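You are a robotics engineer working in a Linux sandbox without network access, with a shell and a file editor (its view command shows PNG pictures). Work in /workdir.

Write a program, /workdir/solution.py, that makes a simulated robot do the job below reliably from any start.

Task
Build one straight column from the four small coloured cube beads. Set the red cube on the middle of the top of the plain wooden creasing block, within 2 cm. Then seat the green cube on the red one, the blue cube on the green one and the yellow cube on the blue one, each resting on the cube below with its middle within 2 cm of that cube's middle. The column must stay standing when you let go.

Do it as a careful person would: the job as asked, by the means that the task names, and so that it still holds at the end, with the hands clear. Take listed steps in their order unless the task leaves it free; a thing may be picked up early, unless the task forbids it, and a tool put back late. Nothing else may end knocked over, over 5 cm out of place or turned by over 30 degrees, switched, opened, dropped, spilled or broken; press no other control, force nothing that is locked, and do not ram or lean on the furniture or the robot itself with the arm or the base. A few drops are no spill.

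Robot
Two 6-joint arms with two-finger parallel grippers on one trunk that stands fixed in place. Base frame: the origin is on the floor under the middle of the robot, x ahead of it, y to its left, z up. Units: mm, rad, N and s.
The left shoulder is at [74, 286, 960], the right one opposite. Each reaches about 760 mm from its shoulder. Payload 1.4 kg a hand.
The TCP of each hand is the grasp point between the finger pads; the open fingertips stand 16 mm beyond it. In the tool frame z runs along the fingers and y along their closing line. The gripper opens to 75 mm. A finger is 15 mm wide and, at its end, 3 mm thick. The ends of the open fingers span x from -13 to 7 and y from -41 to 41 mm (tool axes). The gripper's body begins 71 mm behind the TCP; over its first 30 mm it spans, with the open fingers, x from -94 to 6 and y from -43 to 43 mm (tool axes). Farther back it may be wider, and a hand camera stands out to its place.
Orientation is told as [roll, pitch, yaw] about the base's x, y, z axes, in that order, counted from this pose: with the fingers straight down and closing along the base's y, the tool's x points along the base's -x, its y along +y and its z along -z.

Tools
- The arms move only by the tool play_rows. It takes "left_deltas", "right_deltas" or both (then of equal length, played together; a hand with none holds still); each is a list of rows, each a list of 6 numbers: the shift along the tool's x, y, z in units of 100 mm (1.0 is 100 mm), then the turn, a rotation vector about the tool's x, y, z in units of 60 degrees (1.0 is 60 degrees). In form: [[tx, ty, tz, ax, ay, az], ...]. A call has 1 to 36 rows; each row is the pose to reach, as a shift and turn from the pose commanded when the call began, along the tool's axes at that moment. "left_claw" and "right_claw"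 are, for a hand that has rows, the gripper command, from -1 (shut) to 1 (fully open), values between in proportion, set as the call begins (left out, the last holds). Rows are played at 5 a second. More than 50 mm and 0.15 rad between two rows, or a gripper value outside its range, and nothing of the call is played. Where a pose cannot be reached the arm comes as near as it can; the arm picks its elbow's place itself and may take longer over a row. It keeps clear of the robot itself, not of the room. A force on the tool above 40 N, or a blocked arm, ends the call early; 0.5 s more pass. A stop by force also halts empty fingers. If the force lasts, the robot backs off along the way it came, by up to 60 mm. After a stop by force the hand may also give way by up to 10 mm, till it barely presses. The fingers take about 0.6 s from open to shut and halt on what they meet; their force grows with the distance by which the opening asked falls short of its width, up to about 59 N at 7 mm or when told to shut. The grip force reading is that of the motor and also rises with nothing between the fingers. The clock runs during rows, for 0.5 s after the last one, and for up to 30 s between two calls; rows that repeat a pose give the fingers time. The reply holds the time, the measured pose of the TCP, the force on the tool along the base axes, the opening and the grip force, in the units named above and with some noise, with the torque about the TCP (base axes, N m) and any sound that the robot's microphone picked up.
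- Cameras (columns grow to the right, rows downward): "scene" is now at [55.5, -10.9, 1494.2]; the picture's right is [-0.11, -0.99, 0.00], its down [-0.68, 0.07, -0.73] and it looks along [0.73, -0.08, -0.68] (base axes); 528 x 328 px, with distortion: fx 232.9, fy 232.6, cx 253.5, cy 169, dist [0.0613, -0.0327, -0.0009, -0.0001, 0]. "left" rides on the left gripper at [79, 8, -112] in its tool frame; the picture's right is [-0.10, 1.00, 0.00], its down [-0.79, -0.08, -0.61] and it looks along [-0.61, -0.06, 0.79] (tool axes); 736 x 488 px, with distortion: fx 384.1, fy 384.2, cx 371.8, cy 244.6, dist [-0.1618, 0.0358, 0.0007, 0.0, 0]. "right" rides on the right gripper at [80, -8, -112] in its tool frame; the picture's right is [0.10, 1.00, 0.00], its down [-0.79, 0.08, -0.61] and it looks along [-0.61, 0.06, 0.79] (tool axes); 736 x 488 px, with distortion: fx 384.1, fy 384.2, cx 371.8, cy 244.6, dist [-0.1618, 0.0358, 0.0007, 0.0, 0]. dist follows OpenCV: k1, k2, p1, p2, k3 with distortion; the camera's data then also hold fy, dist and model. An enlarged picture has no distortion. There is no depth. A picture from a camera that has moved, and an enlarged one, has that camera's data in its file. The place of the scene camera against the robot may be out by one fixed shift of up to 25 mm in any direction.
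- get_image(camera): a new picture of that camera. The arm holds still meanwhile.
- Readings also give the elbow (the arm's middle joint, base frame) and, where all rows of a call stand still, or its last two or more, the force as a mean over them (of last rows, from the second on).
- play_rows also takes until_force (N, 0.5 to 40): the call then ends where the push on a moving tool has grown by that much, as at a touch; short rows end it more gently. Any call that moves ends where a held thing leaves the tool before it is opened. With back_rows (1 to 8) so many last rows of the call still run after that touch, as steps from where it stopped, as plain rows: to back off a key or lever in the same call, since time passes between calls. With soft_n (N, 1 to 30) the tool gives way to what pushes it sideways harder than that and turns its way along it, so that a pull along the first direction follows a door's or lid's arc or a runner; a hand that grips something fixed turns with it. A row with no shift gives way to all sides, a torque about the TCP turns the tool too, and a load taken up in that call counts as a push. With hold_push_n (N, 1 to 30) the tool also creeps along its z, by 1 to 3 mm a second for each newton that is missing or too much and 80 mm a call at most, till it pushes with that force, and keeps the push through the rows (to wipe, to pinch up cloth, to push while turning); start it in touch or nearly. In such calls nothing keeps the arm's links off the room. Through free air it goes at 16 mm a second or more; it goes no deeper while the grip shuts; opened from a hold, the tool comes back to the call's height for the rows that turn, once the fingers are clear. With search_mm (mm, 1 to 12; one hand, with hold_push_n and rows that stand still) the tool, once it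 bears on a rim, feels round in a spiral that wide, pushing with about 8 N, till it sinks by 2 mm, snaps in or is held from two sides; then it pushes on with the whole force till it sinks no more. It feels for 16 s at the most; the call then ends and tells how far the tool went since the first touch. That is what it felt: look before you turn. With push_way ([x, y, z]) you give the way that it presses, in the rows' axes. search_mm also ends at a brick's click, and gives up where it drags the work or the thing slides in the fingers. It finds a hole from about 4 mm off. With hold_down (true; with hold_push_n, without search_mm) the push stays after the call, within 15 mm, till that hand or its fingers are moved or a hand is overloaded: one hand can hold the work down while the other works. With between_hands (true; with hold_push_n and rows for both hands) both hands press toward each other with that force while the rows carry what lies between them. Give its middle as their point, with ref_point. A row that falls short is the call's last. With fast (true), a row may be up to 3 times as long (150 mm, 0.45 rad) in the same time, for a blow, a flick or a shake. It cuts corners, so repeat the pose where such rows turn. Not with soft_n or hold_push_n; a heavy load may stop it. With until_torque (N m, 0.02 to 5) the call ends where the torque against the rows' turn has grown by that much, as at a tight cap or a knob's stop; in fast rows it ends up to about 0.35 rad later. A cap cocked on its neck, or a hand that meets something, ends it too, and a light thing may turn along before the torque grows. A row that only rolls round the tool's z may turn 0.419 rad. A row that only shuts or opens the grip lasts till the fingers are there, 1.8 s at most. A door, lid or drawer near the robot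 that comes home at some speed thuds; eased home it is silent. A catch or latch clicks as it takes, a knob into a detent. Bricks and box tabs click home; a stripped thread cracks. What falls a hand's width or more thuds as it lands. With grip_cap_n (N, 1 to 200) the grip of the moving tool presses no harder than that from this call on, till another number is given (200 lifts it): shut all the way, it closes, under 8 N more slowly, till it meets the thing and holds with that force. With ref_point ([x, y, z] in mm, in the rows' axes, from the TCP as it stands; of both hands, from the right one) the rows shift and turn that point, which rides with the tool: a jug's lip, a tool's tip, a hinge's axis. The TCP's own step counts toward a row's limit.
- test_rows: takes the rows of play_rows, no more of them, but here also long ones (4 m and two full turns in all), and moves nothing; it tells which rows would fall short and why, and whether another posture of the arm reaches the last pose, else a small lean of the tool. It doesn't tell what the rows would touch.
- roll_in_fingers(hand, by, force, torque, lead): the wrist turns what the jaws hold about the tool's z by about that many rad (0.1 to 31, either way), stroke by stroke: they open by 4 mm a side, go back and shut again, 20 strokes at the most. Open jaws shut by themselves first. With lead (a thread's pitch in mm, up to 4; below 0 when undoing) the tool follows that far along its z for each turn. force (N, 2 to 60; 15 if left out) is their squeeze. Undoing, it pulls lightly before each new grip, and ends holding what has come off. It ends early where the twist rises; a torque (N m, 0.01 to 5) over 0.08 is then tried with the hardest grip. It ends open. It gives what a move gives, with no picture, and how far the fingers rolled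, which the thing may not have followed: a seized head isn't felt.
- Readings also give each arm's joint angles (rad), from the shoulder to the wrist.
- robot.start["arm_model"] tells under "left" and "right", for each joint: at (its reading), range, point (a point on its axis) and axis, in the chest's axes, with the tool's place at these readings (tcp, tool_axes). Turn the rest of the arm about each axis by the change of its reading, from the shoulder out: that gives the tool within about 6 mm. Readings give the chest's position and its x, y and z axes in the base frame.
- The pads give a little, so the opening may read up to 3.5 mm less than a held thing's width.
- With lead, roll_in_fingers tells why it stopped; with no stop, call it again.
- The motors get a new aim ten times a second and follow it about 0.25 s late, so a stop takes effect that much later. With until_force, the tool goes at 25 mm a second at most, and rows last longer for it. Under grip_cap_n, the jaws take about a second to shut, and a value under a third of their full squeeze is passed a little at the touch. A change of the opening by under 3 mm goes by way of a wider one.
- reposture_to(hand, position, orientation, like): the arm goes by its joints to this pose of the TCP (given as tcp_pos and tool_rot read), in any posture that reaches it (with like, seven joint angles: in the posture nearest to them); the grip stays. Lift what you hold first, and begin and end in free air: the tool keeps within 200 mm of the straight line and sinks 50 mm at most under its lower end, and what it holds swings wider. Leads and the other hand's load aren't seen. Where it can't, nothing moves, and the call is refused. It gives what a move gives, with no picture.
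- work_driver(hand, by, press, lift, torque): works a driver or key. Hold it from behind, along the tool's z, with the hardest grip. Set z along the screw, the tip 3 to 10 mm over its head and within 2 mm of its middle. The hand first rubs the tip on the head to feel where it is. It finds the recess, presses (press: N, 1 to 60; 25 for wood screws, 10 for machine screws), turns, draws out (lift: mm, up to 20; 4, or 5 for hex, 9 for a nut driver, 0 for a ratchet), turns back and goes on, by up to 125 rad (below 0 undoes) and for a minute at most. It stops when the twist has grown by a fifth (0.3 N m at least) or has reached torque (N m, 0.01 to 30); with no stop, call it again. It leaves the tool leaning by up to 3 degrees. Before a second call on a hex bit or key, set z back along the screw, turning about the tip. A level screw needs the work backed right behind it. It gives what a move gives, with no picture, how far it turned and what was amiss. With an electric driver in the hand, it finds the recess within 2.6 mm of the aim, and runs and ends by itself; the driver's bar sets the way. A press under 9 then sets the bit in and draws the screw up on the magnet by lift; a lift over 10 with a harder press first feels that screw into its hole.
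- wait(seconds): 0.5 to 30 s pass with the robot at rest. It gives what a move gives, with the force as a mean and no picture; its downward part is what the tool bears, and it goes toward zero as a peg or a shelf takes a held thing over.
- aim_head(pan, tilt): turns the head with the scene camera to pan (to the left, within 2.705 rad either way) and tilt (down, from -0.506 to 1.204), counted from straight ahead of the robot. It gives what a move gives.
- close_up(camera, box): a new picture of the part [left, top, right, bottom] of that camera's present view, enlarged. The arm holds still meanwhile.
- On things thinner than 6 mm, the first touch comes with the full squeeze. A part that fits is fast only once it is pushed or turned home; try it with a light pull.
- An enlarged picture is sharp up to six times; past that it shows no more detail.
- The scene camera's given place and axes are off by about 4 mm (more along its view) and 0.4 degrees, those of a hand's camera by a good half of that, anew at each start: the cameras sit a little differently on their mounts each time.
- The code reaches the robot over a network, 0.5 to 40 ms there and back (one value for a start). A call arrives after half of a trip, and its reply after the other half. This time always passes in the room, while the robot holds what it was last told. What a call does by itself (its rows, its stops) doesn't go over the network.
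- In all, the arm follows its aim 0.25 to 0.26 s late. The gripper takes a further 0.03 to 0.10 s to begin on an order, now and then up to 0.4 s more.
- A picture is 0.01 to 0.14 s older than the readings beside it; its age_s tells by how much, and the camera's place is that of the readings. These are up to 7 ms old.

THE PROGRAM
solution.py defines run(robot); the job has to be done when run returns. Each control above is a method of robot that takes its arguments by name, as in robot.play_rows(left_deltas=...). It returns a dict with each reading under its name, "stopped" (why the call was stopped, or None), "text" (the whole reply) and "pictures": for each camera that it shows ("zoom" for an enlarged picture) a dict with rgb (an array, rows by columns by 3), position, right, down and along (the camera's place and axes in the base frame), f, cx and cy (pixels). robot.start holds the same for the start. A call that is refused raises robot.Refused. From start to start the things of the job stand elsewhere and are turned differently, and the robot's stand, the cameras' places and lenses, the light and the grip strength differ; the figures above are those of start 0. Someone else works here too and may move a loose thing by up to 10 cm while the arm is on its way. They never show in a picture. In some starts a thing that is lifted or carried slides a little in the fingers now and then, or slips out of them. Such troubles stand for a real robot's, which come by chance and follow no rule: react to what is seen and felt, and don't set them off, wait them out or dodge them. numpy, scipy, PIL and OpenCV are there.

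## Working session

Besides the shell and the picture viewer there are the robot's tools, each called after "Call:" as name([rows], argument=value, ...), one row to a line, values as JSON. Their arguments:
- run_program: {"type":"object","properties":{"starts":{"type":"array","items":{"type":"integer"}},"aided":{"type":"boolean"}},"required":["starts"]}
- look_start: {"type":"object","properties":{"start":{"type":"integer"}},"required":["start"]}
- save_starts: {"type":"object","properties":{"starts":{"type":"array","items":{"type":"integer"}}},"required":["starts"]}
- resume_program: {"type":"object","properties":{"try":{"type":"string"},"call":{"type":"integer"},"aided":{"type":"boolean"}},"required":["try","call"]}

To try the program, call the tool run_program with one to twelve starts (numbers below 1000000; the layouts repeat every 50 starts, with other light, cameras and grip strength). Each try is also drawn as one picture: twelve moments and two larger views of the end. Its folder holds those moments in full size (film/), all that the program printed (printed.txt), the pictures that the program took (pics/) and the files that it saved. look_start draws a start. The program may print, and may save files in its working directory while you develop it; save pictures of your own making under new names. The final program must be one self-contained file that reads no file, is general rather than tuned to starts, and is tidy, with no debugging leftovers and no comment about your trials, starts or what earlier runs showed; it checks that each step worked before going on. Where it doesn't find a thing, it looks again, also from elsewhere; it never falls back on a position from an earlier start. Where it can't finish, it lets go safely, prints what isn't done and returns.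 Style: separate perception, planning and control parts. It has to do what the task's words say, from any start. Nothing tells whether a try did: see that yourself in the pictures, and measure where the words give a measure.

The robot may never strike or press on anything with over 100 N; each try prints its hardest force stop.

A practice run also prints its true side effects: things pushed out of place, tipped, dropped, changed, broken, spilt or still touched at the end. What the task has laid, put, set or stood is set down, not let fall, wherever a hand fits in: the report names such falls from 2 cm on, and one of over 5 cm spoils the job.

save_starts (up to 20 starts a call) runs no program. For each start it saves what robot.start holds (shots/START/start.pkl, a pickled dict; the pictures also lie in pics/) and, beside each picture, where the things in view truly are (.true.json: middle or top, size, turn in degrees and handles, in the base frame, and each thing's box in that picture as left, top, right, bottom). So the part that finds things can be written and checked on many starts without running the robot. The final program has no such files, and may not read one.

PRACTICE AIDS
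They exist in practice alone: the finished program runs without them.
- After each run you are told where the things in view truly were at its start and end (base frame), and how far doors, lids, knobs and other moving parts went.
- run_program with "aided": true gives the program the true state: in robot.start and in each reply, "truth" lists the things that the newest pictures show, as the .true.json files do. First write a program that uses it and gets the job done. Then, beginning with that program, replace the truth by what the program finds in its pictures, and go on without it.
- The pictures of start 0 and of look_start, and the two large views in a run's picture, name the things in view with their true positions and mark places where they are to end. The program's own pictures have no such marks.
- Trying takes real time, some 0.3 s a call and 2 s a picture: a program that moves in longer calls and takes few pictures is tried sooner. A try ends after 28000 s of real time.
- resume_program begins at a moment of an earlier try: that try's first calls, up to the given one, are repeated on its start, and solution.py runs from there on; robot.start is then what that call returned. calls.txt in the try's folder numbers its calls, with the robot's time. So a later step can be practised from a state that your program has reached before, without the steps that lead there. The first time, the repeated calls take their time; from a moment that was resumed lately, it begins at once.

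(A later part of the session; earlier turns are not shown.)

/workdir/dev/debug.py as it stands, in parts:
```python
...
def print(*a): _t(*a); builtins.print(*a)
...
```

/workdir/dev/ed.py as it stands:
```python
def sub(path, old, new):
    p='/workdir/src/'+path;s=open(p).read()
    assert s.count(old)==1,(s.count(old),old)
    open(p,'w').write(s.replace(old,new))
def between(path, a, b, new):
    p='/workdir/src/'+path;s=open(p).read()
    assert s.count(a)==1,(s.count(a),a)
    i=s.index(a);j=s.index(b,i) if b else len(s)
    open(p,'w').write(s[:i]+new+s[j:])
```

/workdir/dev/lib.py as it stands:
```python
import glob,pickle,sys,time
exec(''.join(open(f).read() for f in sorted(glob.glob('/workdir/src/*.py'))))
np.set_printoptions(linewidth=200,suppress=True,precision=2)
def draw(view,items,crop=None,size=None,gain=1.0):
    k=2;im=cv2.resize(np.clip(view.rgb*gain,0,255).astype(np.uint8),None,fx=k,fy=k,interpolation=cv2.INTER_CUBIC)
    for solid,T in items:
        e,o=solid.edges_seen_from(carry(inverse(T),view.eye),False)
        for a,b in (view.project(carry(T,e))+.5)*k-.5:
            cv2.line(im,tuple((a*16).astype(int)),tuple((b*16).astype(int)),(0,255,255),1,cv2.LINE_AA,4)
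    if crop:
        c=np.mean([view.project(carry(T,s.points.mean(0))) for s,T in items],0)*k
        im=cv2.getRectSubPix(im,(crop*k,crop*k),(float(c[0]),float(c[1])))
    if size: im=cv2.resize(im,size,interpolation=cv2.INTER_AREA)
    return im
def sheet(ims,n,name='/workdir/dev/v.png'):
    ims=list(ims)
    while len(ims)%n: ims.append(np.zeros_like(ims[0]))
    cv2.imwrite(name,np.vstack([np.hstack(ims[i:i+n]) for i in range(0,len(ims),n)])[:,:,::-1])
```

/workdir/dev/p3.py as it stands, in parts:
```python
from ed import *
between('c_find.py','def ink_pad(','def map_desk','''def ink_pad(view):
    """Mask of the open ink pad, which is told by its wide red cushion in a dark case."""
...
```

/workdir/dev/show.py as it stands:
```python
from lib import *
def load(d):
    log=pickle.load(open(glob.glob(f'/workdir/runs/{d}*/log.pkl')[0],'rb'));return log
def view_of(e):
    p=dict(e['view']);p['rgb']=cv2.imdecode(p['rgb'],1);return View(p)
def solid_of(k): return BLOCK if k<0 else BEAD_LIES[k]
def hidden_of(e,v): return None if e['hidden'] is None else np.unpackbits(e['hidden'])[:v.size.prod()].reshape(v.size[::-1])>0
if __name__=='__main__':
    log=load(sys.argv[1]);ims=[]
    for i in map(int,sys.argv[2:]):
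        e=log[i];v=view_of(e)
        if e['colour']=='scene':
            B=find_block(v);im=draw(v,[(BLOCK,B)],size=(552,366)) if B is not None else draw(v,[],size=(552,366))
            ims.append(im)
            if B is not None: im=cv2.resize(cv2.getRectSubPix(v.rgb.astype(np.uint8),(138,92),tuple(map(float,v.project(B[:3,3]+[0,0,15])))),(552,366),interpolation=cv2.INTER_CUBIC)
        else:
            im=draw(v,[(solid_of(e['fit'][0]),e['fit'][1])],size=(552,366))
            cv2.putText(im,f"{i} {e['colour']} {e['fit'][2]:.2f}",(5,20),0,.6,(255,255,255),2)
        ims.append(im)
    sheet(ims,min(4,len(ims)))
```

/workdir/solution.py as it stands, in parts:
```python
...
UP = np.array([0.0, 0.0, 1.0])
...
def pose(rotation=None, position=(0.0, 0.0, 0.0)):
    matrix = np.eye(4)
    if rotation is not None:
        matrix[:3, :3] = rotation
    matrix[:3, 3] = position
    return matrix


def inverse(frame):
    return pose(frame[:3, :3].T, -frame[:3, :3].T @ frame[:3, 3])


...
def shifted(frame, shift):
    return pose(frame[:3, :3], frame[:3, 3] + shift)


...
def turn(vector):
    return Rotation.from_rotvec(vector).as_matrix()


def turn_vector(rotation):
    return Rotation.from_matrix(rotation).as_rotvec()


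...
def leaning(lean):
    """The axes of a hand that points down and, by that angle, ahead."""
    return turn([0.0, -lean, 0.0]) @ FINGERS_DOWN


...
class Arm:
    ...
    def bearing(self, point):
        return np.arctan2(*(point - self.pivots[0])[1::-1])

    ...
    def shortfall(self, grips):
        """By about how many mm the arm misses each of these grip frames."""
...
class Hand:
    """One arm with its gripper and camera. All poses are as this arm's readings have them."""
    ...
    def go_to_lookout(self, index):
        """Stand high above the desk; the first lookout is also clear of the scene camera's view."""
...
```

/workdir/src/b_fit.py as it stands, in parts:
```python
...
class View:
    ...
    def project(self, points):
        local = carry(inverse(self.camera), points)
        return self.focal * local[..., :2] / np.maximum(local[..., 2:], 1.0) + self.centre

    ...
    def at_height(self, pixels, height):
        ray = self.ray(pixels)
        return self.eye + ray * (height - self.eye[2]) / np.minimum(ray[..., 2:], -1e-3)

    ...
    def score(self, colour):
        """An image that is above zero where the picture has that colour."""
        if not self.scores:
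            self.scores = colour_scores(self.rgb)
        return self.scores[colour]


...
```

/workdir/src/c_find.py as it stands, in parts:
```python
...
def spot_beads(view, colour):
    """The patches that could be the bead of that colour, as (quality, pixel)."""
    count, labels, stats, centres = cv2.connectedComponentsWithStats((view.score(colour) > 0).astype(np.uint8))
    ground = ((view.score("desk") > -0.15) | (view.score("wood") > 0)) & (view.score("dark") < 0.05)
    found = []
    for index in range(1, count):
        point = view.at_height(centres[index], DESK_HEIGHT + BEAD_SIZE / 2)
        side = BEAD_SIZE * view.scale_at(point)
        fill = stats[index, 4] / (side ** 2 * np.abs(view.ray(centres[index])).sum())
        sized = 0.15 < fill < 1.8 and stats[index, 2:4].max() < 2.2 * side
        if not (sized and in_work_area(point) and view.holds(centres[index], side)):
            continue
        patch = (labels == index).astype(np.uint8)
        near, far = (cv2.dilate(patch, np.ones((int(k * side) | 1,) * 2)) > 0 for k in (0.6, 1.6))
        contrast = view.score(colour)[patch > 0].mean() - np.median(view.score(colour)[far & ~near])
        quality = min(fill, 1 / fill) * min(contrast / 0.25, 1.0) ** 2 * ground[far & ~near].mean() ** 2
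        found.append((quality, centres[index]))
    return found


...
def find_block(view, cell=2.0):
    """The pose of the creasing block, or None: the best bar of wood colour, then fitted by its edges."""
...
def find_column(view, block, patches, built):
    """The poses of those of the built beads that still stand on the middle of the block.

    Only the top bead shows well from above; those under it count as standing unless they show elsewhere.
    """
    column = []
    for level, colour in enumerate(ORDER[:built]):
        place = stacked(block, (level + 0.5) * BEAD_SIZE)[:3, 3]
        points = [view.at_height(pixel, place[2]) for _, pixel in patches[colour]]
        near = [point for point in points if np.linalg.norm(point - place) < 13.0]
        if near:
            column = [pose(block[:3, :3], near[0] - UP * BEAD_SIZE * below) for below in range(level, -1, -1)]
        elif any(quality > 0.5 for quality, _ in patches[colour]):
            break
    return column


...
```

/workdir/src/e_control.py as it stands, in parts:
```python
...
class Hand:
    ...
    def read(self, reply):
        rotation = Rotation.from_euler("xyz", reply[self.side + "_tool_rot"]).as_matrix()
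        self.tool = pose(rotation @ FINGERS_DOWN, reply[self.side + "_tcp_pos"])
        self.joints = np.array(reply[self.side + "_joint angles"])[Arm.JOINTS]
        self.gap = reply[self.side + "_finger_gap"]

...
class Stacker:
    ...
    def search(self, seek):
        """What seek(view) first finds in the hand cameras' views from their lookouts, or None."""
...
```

```bash
cd /workdir; python3 dev/sum.py 018 | cut -c1-260 | awk '!seen[$0]++' | sed 's/ d\/r / r /; s/ d\/l / l /'; grep -B8 -m1 "fell short" runs/018_start80/trace.txt | cut -c1-200
```

```text
== 018_start55
   red r c0.8 r485 l19 sw-29 sk-0 off[-2, -6, -2] | pick 5 [-1.8 -1. -0.9] g11.7 | seat 13 [ 0.6 -0.6 0.7]->[ 1.1 -0.7 0.6] 
   green r c0.7 r444 l20 sw21 sk0 off[-4, 0, -3] | pick 5 [-0.5 -0.3 0.9] g11.4 | seat 19 [-0.1 -0.4 1. ]->[-0.2 -0.3 1.1] 
   blue r c0.6 r343 l19 sw-11 sk-0 off[-2, 1, -3] | pick 5 [0.8 0.5 0.5] g11.3 | seat 18 [-1.6 0.3 1.1]->[-1.5 0.2 1.3] 
   yellow r c1.5 r634 l49 sw24 sk0 off[-5, 3, 0] | pick 9 [ 1.1 -1.7 0.6] g11.5 | seat 5 [ 0.9 -0.8 0.2]->[ 0.7 -0.8 0.1] #157y.61
== 018_start59
   red r c1.5 r527 l46 sw-36 sk0 off[-6, 7, 7] | pick 5 [-1.6 -0.3 0.6] g11.5 | seat 7 [-1.4 0.1 0.6]->[1. 0.5 0.5] 
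   green l c3.2 r460 l46 sw12 sk-23 off[-1, -3, -10] | pick 7 [-0.1 -0.2 1. ] g11.6 | seat 5 [-1.3 -0.8 0. ]->[-1. -0.8 -0. ] 
   blue r c0.7 r339 l21 sw-29 sk0 off[-6, 7, 4] | pick 5 [-0.7 0.2 1.1] g11.8 | seat 8 [-0.4 0.2 0.3]->[ 0.1 0.3 -0. ] 
   yellow r c3.4 r608 l34 sw-27 sk-15 off[-10, 2, 6] | pick 6 [-0.8 -0.6 -1.4] g11.7 | seat 6 [-1.1 -0.2 0.2]->[-0.4 -0.2 -0.1] 
== 018_start65
   red r c0.7 r525 l25 sw29 sk0 off[-6, 26, 15] | pick 6 [-0.4 -1.1 0.8] g11.1 | seat 4 [-0.2 -1.8 0.7]->[-0.3 -1.2 0.6] 
   green l c4.4 r370 l51 sw-46 sk-15 off[5, -6, 5] | pick 6 [-0.5 0.6 -0.7] g11.4 | seat 8 [0. 1. 0.1]->[0.2 1.9 0.5] 
   blue r c0.9 r336 l24 sw40 sk-0 off[6, 13, 7] | pick 5 [-0.3 0.6 -0.1] g11.3 | seat 5 [-1. -0.1 0.7]->[-0.6 0.2 0.8] 
   yellow r c0.6 r511 l25 sw-22 sk0 off[5, 22, 11] | pick 5 [-1.2 0.4 0. ] g11.4 | seat 5 [-1.2 0.1 0.4]->[-0.8 0.7 0.2] 
== 018_start70
   red l c0.6 r344 l20 sw11 sk-0 off[-10, 0, -2] | pick 8 [0.2 0.7 0.7] g11.8 | seat 11 [-0.3 1.7 0.7]->[0.1 1.6 0.5] 
   green r c1.8 r550 l38 sw46 sk0 off[-19, 8, 5] | pick 6 [-1.1 -0.1 -0.6] g11.2 | seat 5 [ 0.2 -0. 0.6]->[0.9 1.6 0.1] 
   blue r c0.6 r453 l22 sw-17 sk0 off[-18, 11, 1] | pick 5 [ 0.3 -0.4 1. ] g11.5 | seat 9 [-0.7 -0.2 -0.1]->[ 0.8 -0.3 -1.5] 
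   yellow r c0.6 r404 l22 sw-11 sk0 off[-18, 12, 2] | pick 6 [ 0.4 -0.5 -0.3] g11.7 | seat 8 [ 0.2 -0.3 1.1]->[-0.1 -0.3 0.2] 
== 018_start71
   red r c0.9 r498 l24 sw-20 sk-0 off[5, 31, 10] | pick 5 [-0.9 -0.1 -0.2] g11.7 | seat 5 [-0.1 0.7 1. ]->[-0.1 0.9 0.6] 
   green r c3.7 r583 l53 sw-30 sk22 off[3, 28, 17] | pick 9 [0.7 0.2 0.5] g11.2 | seat 7 [-0.4 0.5 1.2]->[-0.4 1.3 0.1] 
   blue r c1.2 r475 l21 sw43 sk-0 off[7, 19, 4] | pick 6 [-1.4 1.7 -1.5] g11.5 | seat 5 [-0.1 -0.3 0.8]->[-0.1 -0.4 0.3] 
   yellow r c1.2 r568 l29 sw-30 sk-0 off[12, 19, 8] | pick 10 [-0.3 1.6 -1.4] g11.6 | seat 12 [ 0.3 -0.1 0. ]->[1.7 0.1 0.3] 
== 018_start73
   red l c0.7 r370 l19 sw23 sk-0 off[-13, -6, -2] | pick 5 [1.4 0.1 0.7] g10.9 | seat 6 [0.6 0.1 0.3]->[0.7 0.9 0.6] 
   green r c5.3 r642 l48 sw17 sk30 off[-6, -3, -5] | pick 9 [ 0.2 -0. 1. ] g11.5 | seat 5 [ 0. -0.4 0.3]->[ 0.9 -0.9 0.4] 
   blue r c0.6 r495 l19 sw-15 sk0 off[-6, -9, -1] | pick 9 [-1.6 -0.5 0.7] g11.9 | seat 9 [-0.2 -0.5 0.4]->[0. 0.6 0.3] 
   yellow r c0.8 r526 l20 sw-28 sk0 off[-10, -8, -2] | pick 9 [ 1.1 0.6 -0.2] g11.4 | seat 12 [ 0.9 -0.6 0.3]->[ 0.6 -0.6 -0. ] 
== 018_start76
   red l c0.9 r331 l17 sw-11 sk-0 off[-7, -10, -4] | pick 5 [0.7 0.4 0.2] g11.5 | seat 5 [-0.3 0.9 0.8]->[-0.5 0.3 0.5] 
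   green l c3.2 r620 l46 sw30 sk15 off[-6, -2, -8] | pick 12 [-0. 1.3 -0.4] g11.5 | seat 16 [0.6 0.5 0.2]->[-1.9 0.5 0.1] 
   blue l c1.2 r417 l18 sw-35 sk-0 off[-1, 4, -1] | pick 6 [-0.5 0.1 0.3] g11.7 | seat 5 [0.8 1.2 0.4]->[2.4 1. 0.2] 
   yellow l c1.1 r477 l17 sw29 sk-0 off[-5, 1, -2] | pick 6 [-1.5 1.4 -1.5] g11.6 | (5 steps) !Setback: nothing yellow of the right shape is where it was seen. #129y.03 #130y.05 #131y.04
   blue l c1.2 r382 l22 sw-16 sk-0 off[-7, -4, -4] | pick 9 [ 0.1 1.1 -0.2] g11.4 | seat 5 [ 1.2 -0.2 0.5]->[ 1.2 -0.1 0.2] 
   yellow r c1.9 r605 l50 sw-41 sk-0 off[4, -12, 8] | pick 6 [-0.3 -2.4 -1.5] g11.3 | seat 7 [-0.2 -1.1 0.8]->[-0.6 -1.2 0.2] #167y.61 #168y.63 #169y.58
   !Setback: nothing yellow of the right shape is where it was seen. #192y.02 #193y.00
   !Setback: nothing yellow of the right shape is where it was seen. #195y.04 #196y.01
   !Setback: nothing yellow of the right shape is where it was seen. #198y.03 #199y.01
   !Setback: nothing yellow of the right shape is where it was seen. #201y.09 #202y.06
   !Setback: nothing yellow of the right shape is where it was seen. #204y.09 #205y.07
   !Setback: nothing yellow of the right shape is where it was seen. #207y.09 #208y.06
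   !Setback: nothing yellow of the right shape is where it was seen. #210y.03 #211y.01
   yellow r c2.2 r557 l40 sw53 sk0 off[-14, 33, 45] | pick 12 [-0.6 0.3 0.2] g11.4 | seat 9 [ 0.7 -0.4 -0. ]->[ 0.9 -0.3 -0.1] #213y.29 #214y.47 #216y.68 #217y.66 #218y.48 #219y.61
   !Setback: nothing yellow of the right shape is where it was seen. #253y.28 #254y.43
   !Setback: nothing yellow of the right shape is where it was seen. #256y.36 #257y.43
   !Setback: nothing yellow of the right shape is where it was seen. #259y.36 #260y.39
   !Setback: nothing yellow of the right shape is where it was seen. #262y.03 #263y.02
   !Setback: nothing yellow of the right shape is where it was seen. #265y.03 #266y.02
   yellow r c7.4 r555 l47 sw19 sk-37 off[22, 1, 38] | pick 6 [-0.2 0.5 0.9] g16.2 | seat 5 [-0.5 -0.6 0.1]->[-0.2 -0.1 0.1] 
== 018_start79
   red l c1.9 r450 l36 sw1 sk8 off[-1, -20, 1] | pick 5 [-0.6 -0.4 1. ] g11.2 | seat 5 [0.9 2. 0.4]->[1.1 1. 0.3] 
   green l c1.3 r477 l46 sw17 sk-0 off[0, -22, 0] | pick 7 [-0.3 0.7 1. ] g11.4 | seat 5 [-1.3 -0.3 0.4]->[-1.3 -0.1 0.4] 
   blue r c0.5 r438 l20 sw3 sk0 off[1, -8, -1] | pick 11 [1.2 0.3 0.7] g11.5 | seat 4 [-0.6 -1. 0.6]->[-0.9 -1. 0.1] 
   yellow l c1.7 r563 l26 sw3 sk-8 off[-2, -18, 2] | pick 11 [-0.6 0.4 -1.8] g12.0 | seat 5 [-1.1 0.5 0.9]->[-2.1 0.9 0.7] 
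== 018_start80
   red r c2.1 r497 l41 sw65 sk0 off[0, 11, -4] | pick 11 [0.7 1.8 1.1] g11.7 | seat 5 [-1.2 -0. 0.2]->[-0.9 -0.4 0.3] #7r.50 #8r.43 #9r.46 #10r.46 #11r.44 #12r.45 #13r.48
   green r c0.9 r501 l19 sw40 sk-0 off[-3, 5, -5] | pick 10 [-0.6 -0.5 0.2] g11.5 | seat 5 [-1.1 -0.6 0.6]->[-1.7 -0.5 0.8] 
   blue r c1.0 r204 l19 sw-42 sk-0 off[-12, 8, -6] | SHORT | SHORT | SHORT | (4 steps) !Setback: the right arm fell short of its goal. 
   blue r c1.0 r203 l19 sw-42 sk-0 off[-12, 9, -6] | SHORT | SHORT | SHORT | (4 steps) !Setback: the right arm fell short of its goal. 
   blue r c1.0 r204 l19 sw-42 sk-0 off[-12, 9, -6] | SHORT | SHORT | (4 steps) !Setback: the right arm fell short of its goal. 
   blue r c1.0 r204 l19 sw-42 sk-0 off[-12, 9, -6] | SHORT | SHORT | SHORT | (4 steps) !Setback: the right arm fell short of its goal. 
   blue r c1.0 r204 l19 sw-42 sk-0 off[-12, 9, -5] | SHORT | SHORT | SHORT | (4 steps) !Setback: the right arm fell short of its goal. 
   blue r c1.0 r204 l19 sw-42 sk-0 off[-11, 9, -6] | SHORT | SHORT | SHORT | (4 steps) !Setback: the right arm fell short of its goal. 
   !Not done: the column lacks blue, yellow 
== 018_start86
   red l c1.2 r374 l20 sw38 sk-0 off[-11, 1, -2] | pick 10 [ 0.5 0.5 -0.3] g11.6 | seat 5 [-0.2 -0.3 0.7]->[-0.1 -0.5 0.6] 
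   green l c1.2 r567 l31 sw-12 sk-0 off[-9, -1, -1] | pick 10 [ 0.4 -0.5 1.1] g11.3 | seat 12 [0.8 0.5 0.6]->[0.3 0. 0.2] 
   blue r c1.6 r310 l30 sw-35 sk-0 off[-10, 3, -2] | pick 6 [-0.3 0.4 0.4] g11.4 | seat 5 [-0.6 0.3 0.2]->[-0.7 0.5 0.3] 
   yellow l c1.3 r495 l20 sw40 sk0 off[-12, 0, -2] | pick 5 [-0.7 -0.1 0.4] g11.5 | seat 13 [ 0.4 -1. 0.4]->[ 1. -0.8 -0.6] 
  right n5 at [ 262.9 -285.1  761.9] moved [-0.  -0.4  0.2] lag [ 0.2  0.7 20.3] lean 18 gap 30.4 F [0. 1. 1.] hw [ 7 22 12 10] ld [ -7  22  12 -10] sp 342 
    fit#66 blue k0 sup 0.93 at [ 265.4 -286.2  740.8] d [0.3 0.2 0.3] tilt [2.9 0.7] drot [-0.  -0.1 -0.1] f2219
  > error [-1.4  1.1 23.8] rot [0.1 0.4 0.1]
  right n5 at [ 262.8 -285.1  761.9] moved [-0.  -0.3  0.2] lag [-0.9  0.5 33.7] lean 18 gap 30.4 F [0. 1. 1.] hw [ 8 22 12 10] ld [ -8  22  12 -10] sp 345 SHORT
    fit#67 blue k0 sup 0.92 at [ 265.5 -286.2  740.7] d [ 0.1 -0.  -0.1] tilt [2.9 0.7] drot [ 0.1 -0.   0.1] f2222
  > error [-1.4  1.2 23.8] rot [0.1 0.5 0.1]
  right n5 at [ 262.8 -285.1  761.8] moved [ 0.  -0.3  0.1] lag [-2.1  0.2 47.1] lean 18 gap 30.4 F [-0.  0.  2.] hw [10 22 12 10] ld [-10  22  12 -10] sp 348 SHORT
  right n10 at [ 262.8 -285.1  761.8] moved [0. 0. 0.] lag [-2.1  0.2 47.1] lean 18 gap 30.4 F [1. 1. 0.] hw [ 5 11  6  5] ld [-5 11  6 -5] sp 348 SHORT
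Setback: the right arm fell short of its goal.
```

```bash
cd /workdir && grep -n "SURVEY" runs/018_start76/trace.txt | cut -c1-200; grep -B26 -m1 "Setback" runs/018_start76/trace.txt | cut -c1-170 | sed 's/ hw.*sp/ sp/'; rm -f dev/v.png; python3 dev/show.py 018_start76 124 126 128 129 131 132
```

```text
4:SURVEY#0 block [469.9  79.2] -168 column 0 [] loose {'red': [395.0, 261.0, 746.0], 'green': [619.0, 23.0, 746.0], 'blue': [344.0, -10.0, 746.0], 'yellow': [436.0, -1.0, 746.0]}
69:SURVEY#25 block [469.9  79.2] -168 column 1 [array([471.5,  79. ])] loose {'green': [619.0, 23.0, 746.0], 'blue': [344.0, -10.0, 746.0], 'yellow': [436.0, -1.0, 746.0]}
198:SURVEY#79 block [470.   79.2] -168 column 2 [array([471.9,  76.6])] loose {'blue': [344.0, -10.0, 746.0], 'yellow': [436.0, -1.0, 746.0]}
265:SURVEY#105 block [470.1  79.3] -168 column 3 [array([470.8,  77.4])] loose {'yellow': [436.0, -1.0, 746.0]}
333:SURVEY#132 block [470.   79.2] -168 column 2 [array([472.4,  74.8])] loose {'blue': [422.0, 163.0, 746.0], 'yellow': [462.0, 160.0, 746.0]}
409:SURVEY#161 block [470.1  79.3] -168 column 3 [array([471.9,  75.9])] loose {'yellow': [462.0, 160.0, 746.0]}
485:SURVEY#191 block [470.1  79.3] -168 column 3 [array([465.9,  75.8])] loose {'yellow': [504.0, -51.0, 746.0]}
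496:SURVEY#194 block [470.1  79.3] -168 column 3 [array([465.9,  75.7])] loose {'yellow': [506.0, -48.0, 746.0]}
507:SURVEY#197 block [470.1  79.3] -168 column 3 [array([465.9,  75.7])] loose {'yellow': [504.0, -51.0, 746.0]}
518:SURVEY#200 block [470.1  79.3] -168 column 3 [array([465.9,  75.7])] loose {'yellow': [444.0, 87.0, 746.0]}
529:SURVEY#203 block [470.1  79.3] -168 column 3 [array([465.9,  75.7])] loose {'yellow': [443.0, 88.0, 746.0]}
540:SURVEY#206 block [470.1  79.3] -168 column 3 [array([465.9,  75.7])] loose {'yellow': [443.0, 88.0, 746.0]}
553:SURVEY#209 block [470.1  79.3] -168 column 3 [array([465.9,  75.8])] loose {'yellow': [461.0, 11.0, 746.0]}
570:SURVEY#212 block [470.1  79.3] -168 column 3 [array([465.9,  75.7])] loose {'yellow': [488.0, 39.0, 746.0]}
677:SURVEY#252 block [470.1  79.3] -168 column 3 [array([466.5,  76.5])] loose {'yellow': [489.0, 41.0, 746.0]}
694:SURVEY#255 block [470.1  79.3] -168 column 3 [array([466.8,  76.3])] loose {'yellow': [489.0, 40.0, 746.0]}
711:SURVEY#258 block [470.1  79.3] -168 column 3 [array([466.6,  76.4])] loose {'yellow': [489.0, 40.0, 746.0]}
732:SURVEY#261 block [470.   79.3] -168 column 3 [array([466.6,  76.5])] loose {'yellow': [450.0, -26.0, 746.0]}
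753:SURVEY#264 block [470.1  79.3] -168 column 3 [array([466.7,  76.4])] loose {'yellow': [450.0, -26.0, 746.0]}
776:SURVEY#267 block [470.1  79.3] -168 column 3 [array([467. ,  76.3])] loose {'yellow': [453.0, 66.0, 770.0]}
843:SURVEY#293 block [470.1  79.3] -168 column 4 [array([473.2,  77.2])] loose {}
  left n3 at [465.1  75.7 836.2] moved [ 0.7 -1.3  4.7] lag [ 1.1 -0.2  3. ] lean 17 gap 11.6 F [-8.  4. -0.] sp 72 
    fit#119 yellow k0 sup 0.88 at [469.9  75.8 840.7] d [ 0.1 -0.  -0.1] tilt [ 2.7 -1.2] drot [0.1 0.  0.1] f2257
    fit#120 blue k0 sup 0.95 at [465.2  76.8 792.2] d [-0.5  0.1  0.1] tilt [ 3.4 -1. ] drot [-0.1  0.1 -0.2] f2158
  > error [ 1.9 -0.3 36.9] rot [ 0.1 -0.7  0.4]
  left n6 at [462.3  75.3 817.2] moved [ -3.   -0.3 -19.1] lag [ 2.  -1.5  7.4] lean 17 gap 11.6 F [-1. -1.  2.] sp 80 
    fit#121 yellow k0 sup 0.88 at [467.6  75.4 821.3] d [ 0.1  0.  -0. ] tilt [ 3.2 -1. ] drot [ 0. -0.  0.] f2257
    fit#122 blue k0 sup 0.94 at [466.4  76.2 792. ] d [ 1.2 -0.5 -0.2] tilt [ 3.4 -1.1] drot [0.1 0.  0.1] f2217
  > error [-0.6 -0.2 17.4] rot [-0.1 -0.2 -0. ]
  left n4 at [462.6  75.9 806.8] moved [ -0.2   0.5 -10. ] lag [ 2.4 -1.3  6.9] lean 16 gap 11.6 F [-0.  0.  2.] sp 82 
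    fit#123 yellow k0 sup 0.89 at [467.   75.7 811.5] d [-0.5 -0.   0.4] tilt [ 3.8 -0.9] drot [-0.1  0.3  0. ] f2257
    fit#124 blue k0 sup 0.92 at [467.   75.8 791.9] d [ 0.6 -0.4 -0.1] tilt [ 3.5 -1.2] drot [0.1 0.1 0. ] f2243
  > error [-1.3  0.3  7.5] rot [-0.3  0.3  0. ]
  left n3 at [462.5  75.7 801.5] moved [-0.2  0.  -5.1] lag [ 1.2 -1.3  6.1] lean 16 gap 11.6 F [-1.  0.  1.] sp 82 
    fit#125 yellow k0 sup 0.87 at [466.7  75.8 806.6] d [-0.3  0.   0.3] tilt [ 4. -1.] drot [ 0.   0.1 -0.1] f2273
    fit#126 blue k0 sup 0.95 at [467.2  75.7 792.1] d [ 0.2 -0.1  0.2] tilt [ 3.6 -1.1] drot [-0.1  0.1  0. ] f2257
  > error [-1.4  0.4  2.5] rot [-0.1  0.4 -0.1]
  left n3 at [463.2  76.4 799.6] moved [ 0.5  0.7 -1.9] lag [ 0.6 -0.3  5.8] lean 16 gap 11.6 F [-2.  0.  1.] sp 81 
    fit#127 yellow k0 sup 0.87 at [467.3  76.3 804.4] d [ 0.1 -0.  -0.1] tilt [ 4.  -0.9] drot [-0.2 -0.  -0.2] f2273
    fit#128 blue k0 sup 0.93 at [467.3  75.5 792. ] d [ 0.1 -0.2 -0.1] tilt [ 3.9 -0.9] drot [-0.2  0.2  0. ] f2262
  > error [-0.8  1.   0.3] rot [-0.   0.2 -0.4]
  left n3 at [463.7  76.1 799.4] moved [ 0.6 -0.1  0.1] lag [ 1.1 -0.6  6.8] lean 16 gap 11.6 F [-2.  1.  1.] sp 81 
  left n4 at [464.4  76.  798.9] moved [ 0.7 -0.1 -0.5] lag [ 1.9 -0.7  6.3] lean 16 gap 29.8 F [-1. -0.  1.] sp 81 
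  left n4 at [460.4  78.4 824.7] moved [-4.   2.4 25.8] lag [-2.2  1.7 -9.2] lean 15 gap 29.8 F [ 0. -0. -2.] sp 70 
    fit#129 yellow k0 sup 0.03 at [464.9  74.7 801.6] d [-2.9 -1.5 -2.8] tilt [ 3.9 -1. ] drot [ 0.  -0.  -0.2] f2241
    fit#130 yellow k0 sup 0.05 at [468.3  75.9 802.7] d [ 0.5 -0.3 -1.7] tilt [ 4.9 -0.3] drot [-0.6  0.9  0. ] f1884
    fit#131 yellow k0 sup 0.04 at [469.1  75.7 801.7] d [ 0.7 -0.2 -1. ] tilt [ 5.4 -0.2] drot [-0.2  0.6 -0.1] f2209
Setback: nothing yellow of the right shape is where it was seen.
```

View /workdir/dev/v.png

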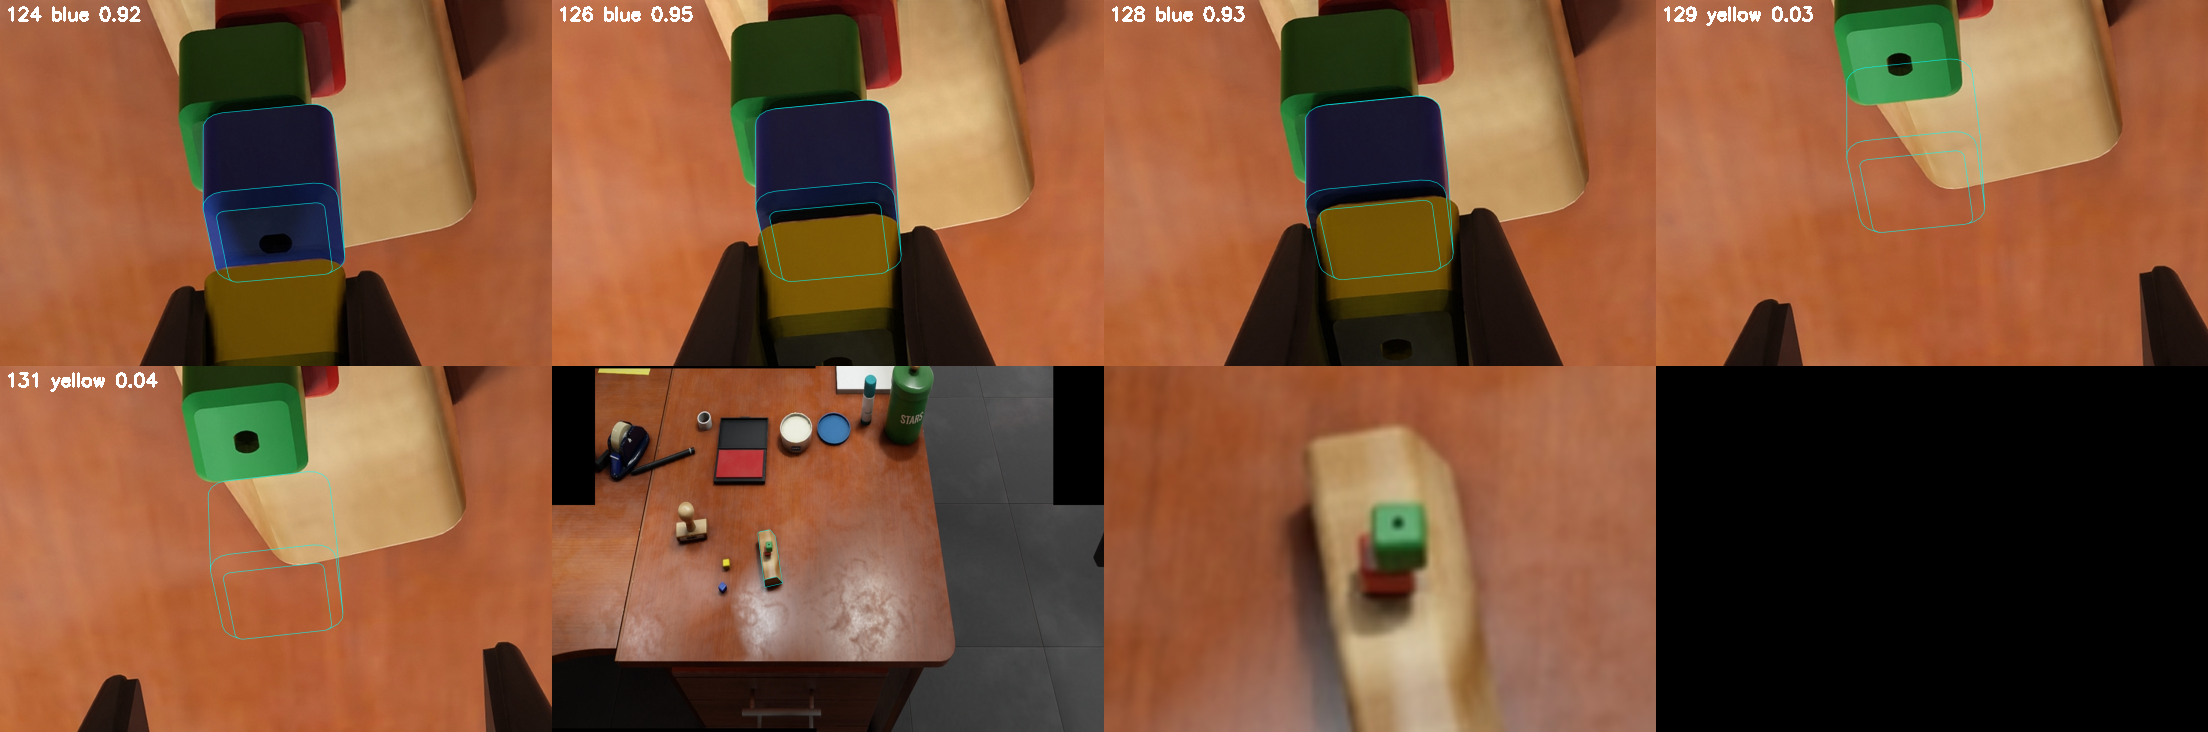

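```bash
cd /workdir && cat > dev/t18.py <<'E'
from show import *
log=load(sys.argv[1]);ims=[]
for i in map(int,sys.argv[2:]):
    e=log[i];v=view_of(e);B=find_block(v)
    c=v.project(B[:3,3]+[0,0,20]);x0,y0=int(c[0]-50),int(c[1]-50);k=4
    ims.append(cv2.resize(v.rgb[y0:y0+100,x0:x0+100].astype(np.uint8),None,fx=k,fy=k,interpolation=cv2.INTER_CUBIC))
    w=cv2.resize(np.clip(128+v.score('yellow')[y0:y0+100,x0:x0+100]*600,0,255).astype(np.uint8),None,fx=k,fy=k);w=np.dstack([w,w,w*(w<=128)]);ims.append(w)
    print(i,[(round(q,2),v.at_height(p,806)[:2].round()) for q,p in sorted(spot_beads(v,'yellow'),key=lambda t:-t[0])[:5]])
    p=v.project(B[:3,3]+[0,0,48]).astype(int);print(v.rgb[p[1]-6:p[1]+7:3,p[0]-3])
sheet(ims,4)
E
rm -f dev/v.png; python3 dev/t18.py 018_start76 191 252 267 293
```

```text
191 [(np.float64(0.7), array([472.,  75.])), (np.float64(0.11), array([451.,  71.])), (np.float64(0.05), array([ 668., -225.]))]
[[185. 145.  93.]
 [181. 144.  84.]
 [178. 142.  78.]
 [182. 145.  87.]
 [192. 161. 110.]]
252 [(np.float64(0.04), array([ 668., -225.]))]
[[180. 145.  82.]
 [180. 150.  67.]
 [174. 143.  64.]
 [179. 147.  81.]
 [183. 155. 108.]]
267 [(np.float64(0.05), array([ 669., -226.]))]
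[[182. 145.  85.]
 [182. 155.  65.]
 [177. 146.  67.]
 [180. 148.  82.]
 [187. 156. 111.]]
293 [(np.float64(0.71), array([473.,  77.])), (np.float64(0.13), array([451.,  70.]))]
[[186. 151.  78.]
 [190. 170.  59.]
 [189. 167.  55.]
 [192. 170.  64.]
 [146. 116.  51.]]
```

View /workdir/dev/v.png

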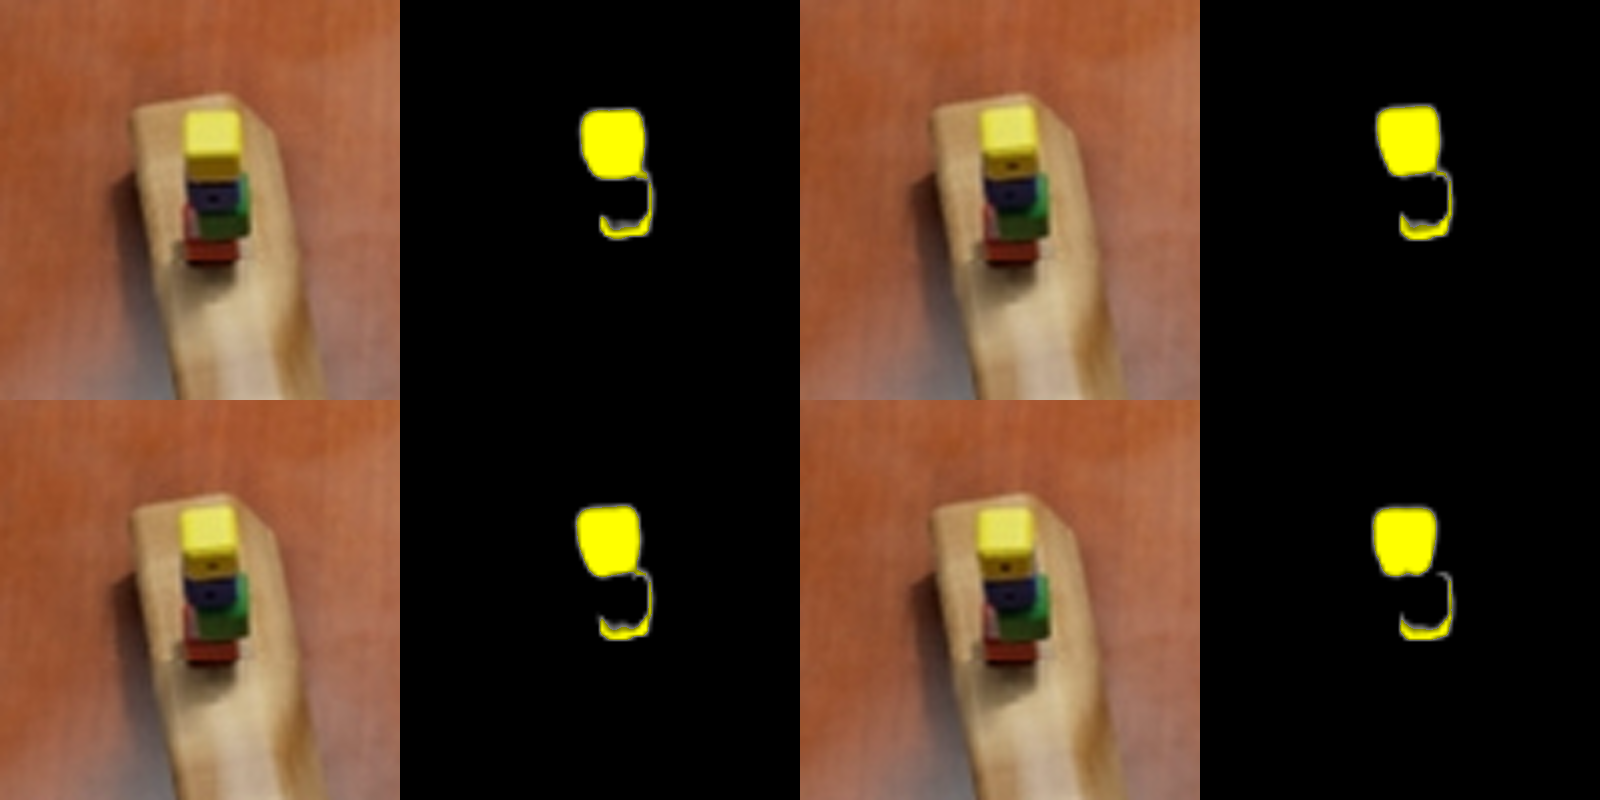

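```bash
cd /workdir && python3 - <<'E'
import sys;sys.path.insert(0,'dev')
from ed import *
sub('c_find.py','''    count, labels, stats, centres = cv2.connectedComponentsWithStats((view.score(colour) > 0).astype(np.uint8))
''','''    coloured = cv2.morphologyEx((view.score(colour) > 0).astype(np.uint8), cv2.MORPH_OPEN, np.ones((4, 4)))
    coloured = cv2.dilate(coloured, np.ones((3, 3))) & (view.score(colour) > 0)
    count, labels, stats, centres = cv2.connectedComponentsWithStats(coloured)
''')
sub('c_find.py','for _, pixel in patches[colour]]\n        near','for quality, pixel in patches[colour] if quality > 0.2]\n        near')
E
cat > dev/an7.py <<'E'
import glob,re,sys,numpy as np
np.set_printoptions(precision=1,suppress=True,linewidth=200)
def vec(l,key): return np.array([float(x) for x in re.search(key+r' ?\[([^\]]*)\]',l)[1].split()])
rows=[]
for d in sorted(sum((glob.glob(f'/workdir/runs/{a}*') for a in sys.argv[1:]),[])):
    L=open(d+'/trace.txt').read().split('\n')
    for i,l in enumerate(L):
        if not l.startswith('seated'): continue
        j=max(k for k in range(i) if L[k].startswith('  > error'))
        mv=[x for x in L[j:i] if re.match(r'  (left|right) n',x)]
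        prev=[x for x in L[:j] if x.startswith('  > error')][-2:]
        e0=vec(L[j],'error');e1=vec(l,r'seated \w+');sh=np.hypot(*(e1-e0)[:2])
        lean=re.search(r'lean (\d+)',mv[0])[1]
        rows.append((sh,f"{d.split('start')[-1]:>3} {l.split()[1][0]} l{lean} prev z {vec(prev[0],'error')[2]:4.1f} {vec(prev[1],'error')[2]:4.1f} e0 {e0} e1 {e1} press {vec(mv[0],'moved')} F{vec(mv[0],' F')} open {vec(mv[1],'moved')} F{vec(mv[1],' F')}"))
rows.sort(reverse=True)
for sh,r in rows[:16]+rows[-6:]: print(f'{sh:.1f}',' '.join(r.split()))
print(len(rows),np.percentile([r[0] for r in rows],[25,50,75,90]))
E
python3 dev/an7.py 017 018
```

```text
2.5 76 g l46 prev z 4.7 2.0 e0 [0.6 0.5 0.2] e1 [-1.9 0.5 0.1] press [ 0.7 -0.3 -0.1] F[1. 0. 3.] open [-0.1 -0.1 -0.2] F[0. 1. 3.]
2.4 59 r l46 prev z 4.3 1.5 e0 [-1.4 0.1 0.6] e1 [1. 0.5 0.5] press [ 2.9 0.5 -0.1] F[-4. -0. 2.] open [ 0.4 -0.9 -0.1] F[-3. -1. 3.]
1.7 70 g l37 prev z 5.4 1.8 e0 [ 0.2 -0. 0.6] e1 [0.9 1.6 0.1] press [1.3 1. 0.1] F[-1. 1. 1.] open [-0.6 -0.3 -1.2] F[-1. -2. 1.]
1.6 76 b l16 prev z 8.3 3.2 e0 [0.8 1.2 0.4] e1 [2.4 1. 0.2] press [ 0.6 0. -0.1] F[-4. 1. 2.] open [-0.2 -0.3 -0.3] F[-3. 1. 1.]
1.5 70 b l21 prev z 4.4 1.8 e0 [-0.7 -0.2 -0.1] e1 [ 0.8 -0.3 -1.5] press [ 0.7 0.8 -0.4] F[ 1. -0. 2.] open [-0.4 -0.2 -0.4] F[ 1. -0. 2.]
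1.4 71 y l27 prev z 5.4 2.8 e0 [ 0.3 -0.1 0. ] e1 [1.7 0.1 0.3] press [ 1.3 0.7 -0.2] F[-2. -1. 3.] open [-1. -0.2 -2.4] F[-2. -2. 1.]
1.4 0 b l22 prev z 4.2 2.4 e0 [-0.2 -0.3 0.4] e1 [ 1.2 -0.2 -1.2] press [-0. -0.2 -0.1] F[-0. 0. 2.] open [-0.7 0. -1.8] F[-1. -0. 1.]
1.3 22 b l23 prev z 4.3 1.6 e0 [-0.1 0. 0.9] e1 [0.9 0.9 0.3] press [ 0.7 0.5 -0.2] F[4. 2. 3.] open [ 0.1 -0.1 -0.5] F[-0. -0. 1.]
1.1 73 b l19 prev z 6.2 3.1 e0 [-0.2 -0.5 0.4] e1 [0. 0.6 0.3] press [0.2 0.6 0.2] F[ 1. -1. 2.] open [-1.2 -0.2 -1.7] F[-2. -2. 2.]
1.1 79 y l27 prev z 8.4 2.7 e0 [-1.1 0.5 0.9] e1 [-2.1 0.9 0.7] press [ 1.6 -0.8 0. ] F[-1. 0. 2.] open [-2. 1.5 -2.8] F[-2. 3. -0.]
1.0 73 g l48 prev z 6.7 2.5 e0 [ 0. -0.4 0.3] e1 [ 0.9 -0.9 0.4] press [0.9 0.4 0.7] F[-2. -2. 1.] open [1.3 1. 0.8] F[-1. -3. 1.]
1.0 79 r l36 prev z 7.8 2.7 e0 [0.9 2. 0.4] e1 [1.1 1. 0.3] press [ 1.3 -0.8 0.3] F[-2. 1. 4.] open [ 0.3 -0.1 -1.3] F[-3. 1. 1.]
0.9 65 g l49 prev z 5.4 1.4 e0 [0. 1. 0.1] e1 [0.2 1.9 0.5] press [ 0.4 0. -0.4] F[-3. 2. 2.] open [ 0.9 -1.2 -0.3] F[-2. 2. 0.]
0.9 22 y l52 prev z 3.0 1.4 e0 [0.7 0.2 0.8] e1 [-0.1 0.5 0.3] press [ 1.1 0.6 -1.1] F[-2. -1. 2.] open [ 0.1 -0.1 -0.1] F[-1. -1. 1.]
0.8 73 r l19 prev z 7.7 4.3 e0 [0.6 0.1 0.3] e1 [0.7 0.9 0.6] press [-0.7 -0. 0.3] F[ 1. -2. 1.] open [-0.6 0.2 -0.9] F[ 1. -1. -0.]
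0.8 71 g l51 prev z 8.5 3.4 e0 [-0.4 0.5 1.2] e1 [-0.4 1.3 0.1] press [ 0.6 0.5 -1.5] F[-1. 0. 3.] open [ 0. -0.2 0.1] F[-1. -0. 2.]
0.1 55 g l18 prev z 6.6 1.7 e0 [-0.1 -0.4 1. ] e1 [-0.2 -0.3 1.1] press [ 0.3 -0.3 -0. ] F[2. 1. 2.] open [-0.1 0.3 -0.5] F[-0. -0. 1.]
0.1 7 g l22 prev z 1.2 1.3 e0 [-0.5 -0. 1.2] e1 [-0.6 -0.1 1.6] press [0.4 0.5 0.6] F[ 0. -0. 5.] open [ 0.6 0.1 -1.3] F[-2. 1. 2.]
0.1 0 y l23 prev z 6.9 3.8 e0 [ 0. -0.2 0.5] e1 [-0.1 -0.3 0.6] press [ 0.6 -0.2 -0. ] F[-1. 0. 2.] open [-0.5 0. -1.5] F[-1. 0. 2.]
0.1 7 r l21 prev z 8.8 2.6 e0 [-0.7 -0.9 1. ] e1 [-0.8 -0.9 1. ] press [0.1 0.3 0.4] F[-0. 0. 3.] open [-0.1 0. -0.1] F[ 1. -0. 2.]
0.1 71 b l22 prev z 7.2 3.5 e0 [-0.1 -0.3 0.8] e1 [-0.1 -0.4 0.3] press [ 0.6 0.2 -1. ] F[-0. 1. 2.] open [-0.2 0.4 -1. ] F[1. 0. 1.]
0.1 76 b l21 prev z 6.7 2.6 e0 [ 1.2 -0.2 0.5] e1 [ 1.2 -0.1 0.2] press [-0.4 -0.1 -0.1] F[ 1. -1. 2.] open [-0.1 0. -1.5] F[-1. 1. 1.]
53 [0.2 0.5 0.9 1.4]
```

```bash
cd /workdir && cat > dev/x3.py <<'E'


def run(robot):
    np.set_printoptions(linewidth=200, suppress=True, precision=1)
    h = Hand(robot, 'right'); a = h.arm
    h.go_to_lookout(0)
    def at(x, y, z, lean, swing):
        p = np.array([x, y, z]); return pose(turn((a.bearing(p) + np.radians(swing)) * UP) @ leaning(np.radians(lean)), p)
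    def test(gs):
        steps = [inverse(h.command) @ g @ inverse(h.tip) for g in gs]
        return robot.test_rows(right_deltas=[np.r_[s[:3, 3] / 100, turn_vector(s[:3, :3]) * 3 / np.pi].tolist() for s in steps])
    r = test([at(263, -285, z, 19, -42) for z in (870, 800, 770, 760, 750, 740)])
    print({k: str(v)[:700] for k, v in r.items()})
    print(test([at(400, -285, z, 19, -42) for z in (870, 740)])['text'])
    for x, y in ((263, -285), (235, -285), (290, -285), (250, -180), (250, -60), (280, 0)):
        for lean in (12, 20, 30, 45):
            out = []
            for sw in (-65, -42, -20, 0, 20, 48, 65):
                g = at(x, y, 738, lean, sw); t = test([shifted(g, 120 * UP), g])['text']
                out.append(('.' if 'short' not in t else 'X') + f"{a.shortfall(g[None])[0]:.0f}")
            print(x, y, lean, ' '.join(out))
E
cat src/*.py dev/x3.py > solution.py
```

```text
(no output)
```

Call:
resume_program(try="018_start80", call=0)

```text
refused: call: 1 to 620 in that try
```

```bash
cd /workdir && python3 dev/mk.py 30 x3.py
```

```text
(no output)
```

Call:
resume_program(try="018_start80", call=1)

```text
start 80: the program ran to its end; ended at 10 s after 171 calls; force stops 0; side effects: none; picture: runs/019_start80/film.png
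truly, at the start (base frame, mm): bead middle [472.0, -33.0, 746.0], turned -175.0 degrees; creasing block middle [332.0, -86.0, 752.0], turned -149.0 degrees; bead middle [512.0, -86.0, 746.0], turned 152.0 degrees; bead middle [273.0, -283.0, 746.0], turned -41.0 degrees; bead middle [547.0, -261.0, 746.0], turned -17.0 degrees; folded note middle [371.0, 580.0, 744.0]; colored pencil middle [629.0, 423.0, 827.0], turned -91.0 degrees; colored pencil middle [629.0, 431.0, 826.0], turned -90.0 degrees; pencil middle [629.0, 439.0, 827.0], turned -89.0 degrees; pencil pot middle [611.0, 431.0, 788.0], turned -90.0 degrees; eraser middle [613.0, 387.0, 749.0], turned -34.0 degrees; tape spool middle [633.0, 339.0, 784.0], turned -20.0 degrees; tape roll middle [629.0, 340.0, 783.0], turned -20.0 degrees; pen cap middle [596.0, 309.0, 745.0], turned -158.0 degrees; tape dispenser middle [632.0, 338.0, 768.0], turned -20.0 degrees; black pen middle [618.0, 254.0, 745.0], turned -158.0 degrees
truly, at the end (base frame, mm): bead middle [472.0, -33.0, 746.0], turned -175.0 degrees; creasing block middle [332.0, -86.0, 752.0], turned -149.0 degrees; bead middle [512.0, -86.0, 746.0], turned 152.0 degrees; bead middle [273.0, -283.0, 746.0], turned -41.0 degrees; bead middle [547.0, -261.0, 746.0], turned -17.0 degrees; folded note middle [371.0, 580.0, 744.0]; colored pencil middle [629.0, 423.0, 827.0], turned -91.0 degrees; colored pencil middle [629.0, 431.0, 826.0], turned -90.0 degrees; pencil middle [629.0, 439.0, 827.0], turned -89.0 degrees; pencil pot middle [611.0, 431.0, 788.0], turned -90.0 degrees; eraser middle [613.0, 387.0, 749.0], turned -34.0 degrees; tape spool middle [633.0, 339.0, 784.0], turned -20.0 degrees; tape roll middle [629.0, 340.0, 783.0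], turned -20.0 degrees; pen cap middle [596.0, 309.0, 745.0], turned -158.0 degrees; tape dispenser middle [632.0, 338.0, 768.0], turned -20.0 degrees; black pen middle [618.0, 254.0, 745.0], turned -158.0 degrees
{'stopped': 'None', 'text': "right hand would fall short: row 4, 5, 6 (row 4: the arm would meet the robot's body; short by 10.0 mm and 0.0 rad; no clear posture reaches the last pose from here; it does with the tool turned by [-0.192, 0.157, -0.087] rad about the base axes)", 'right hand would fall short': "row 4, 5, 6 (row 4: the arm would meet the robot's body; short by 10.0 mm and 0.0 rad; no clear posture reaches the last pose from here; it does with the tool turned by [-0.192, 0.157, -0.087] rad about the base axes)", 'pictures': '{}'}
every row is in reach
263 -285 12 .0 X0 X0 X0 X0 .0 .0
263 -285 20 .0 X0 X0 X0 X0 .0 .0
263 -285 30 .0 X0 X0 X0 X0 .0 .0
263 -285 45 X0 X0 X135 X194 X135 X0 .0
235 -285 12 X0 X0 X0 X0 X0 X0 .0
235 -285 20 X0 X0 X0 X0 X0 X0 .0
235 -285 30 X0 X0 X40 X63 X40 X0 X0
235 -285 45 X0 X37 X223 X246 X223 X0 X0
290 -285 12 .0 .0 .0 .0 .0 .0 .0
290 -285 20 .0 .0 X0 X0 X0 .0 .0
290 -285 30 .0 X0 X0 X0 X0 .0 .0
290 -285 45 .0 X0 X52 X97 X52 .0 .0
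250 -180 12 X0 X0 X0 X0 .0 .0 .0
250 -180 20 X0 X0 X0 X0 .0 .0 .0
250 -180 30 X0 X0 X0 X0 X0 .0 .0
250 -180 45 X0 X0 X70 X117 X70 .0 .0
250 -60 12 X0 X0 X0 .0 .0 .0 X0
250 -60 20 X0 X0 X0 .0 .0 .0 X0
250 -60 30 X0 X0 X0 X0 .0 .0 .0
250 -60 45 X0 X0 X0 X0 .0 .0 .0
280 0 12 X0 X0 .0 .0 .0 .0 .0
280 0 20 X0 X0 .0 .0 .0 .0 .0
280 0 30 X0 X0 X0 .0 .0 .0 .0
280 0 45 X0 X0 X0 .0 .0 .0 .0
```

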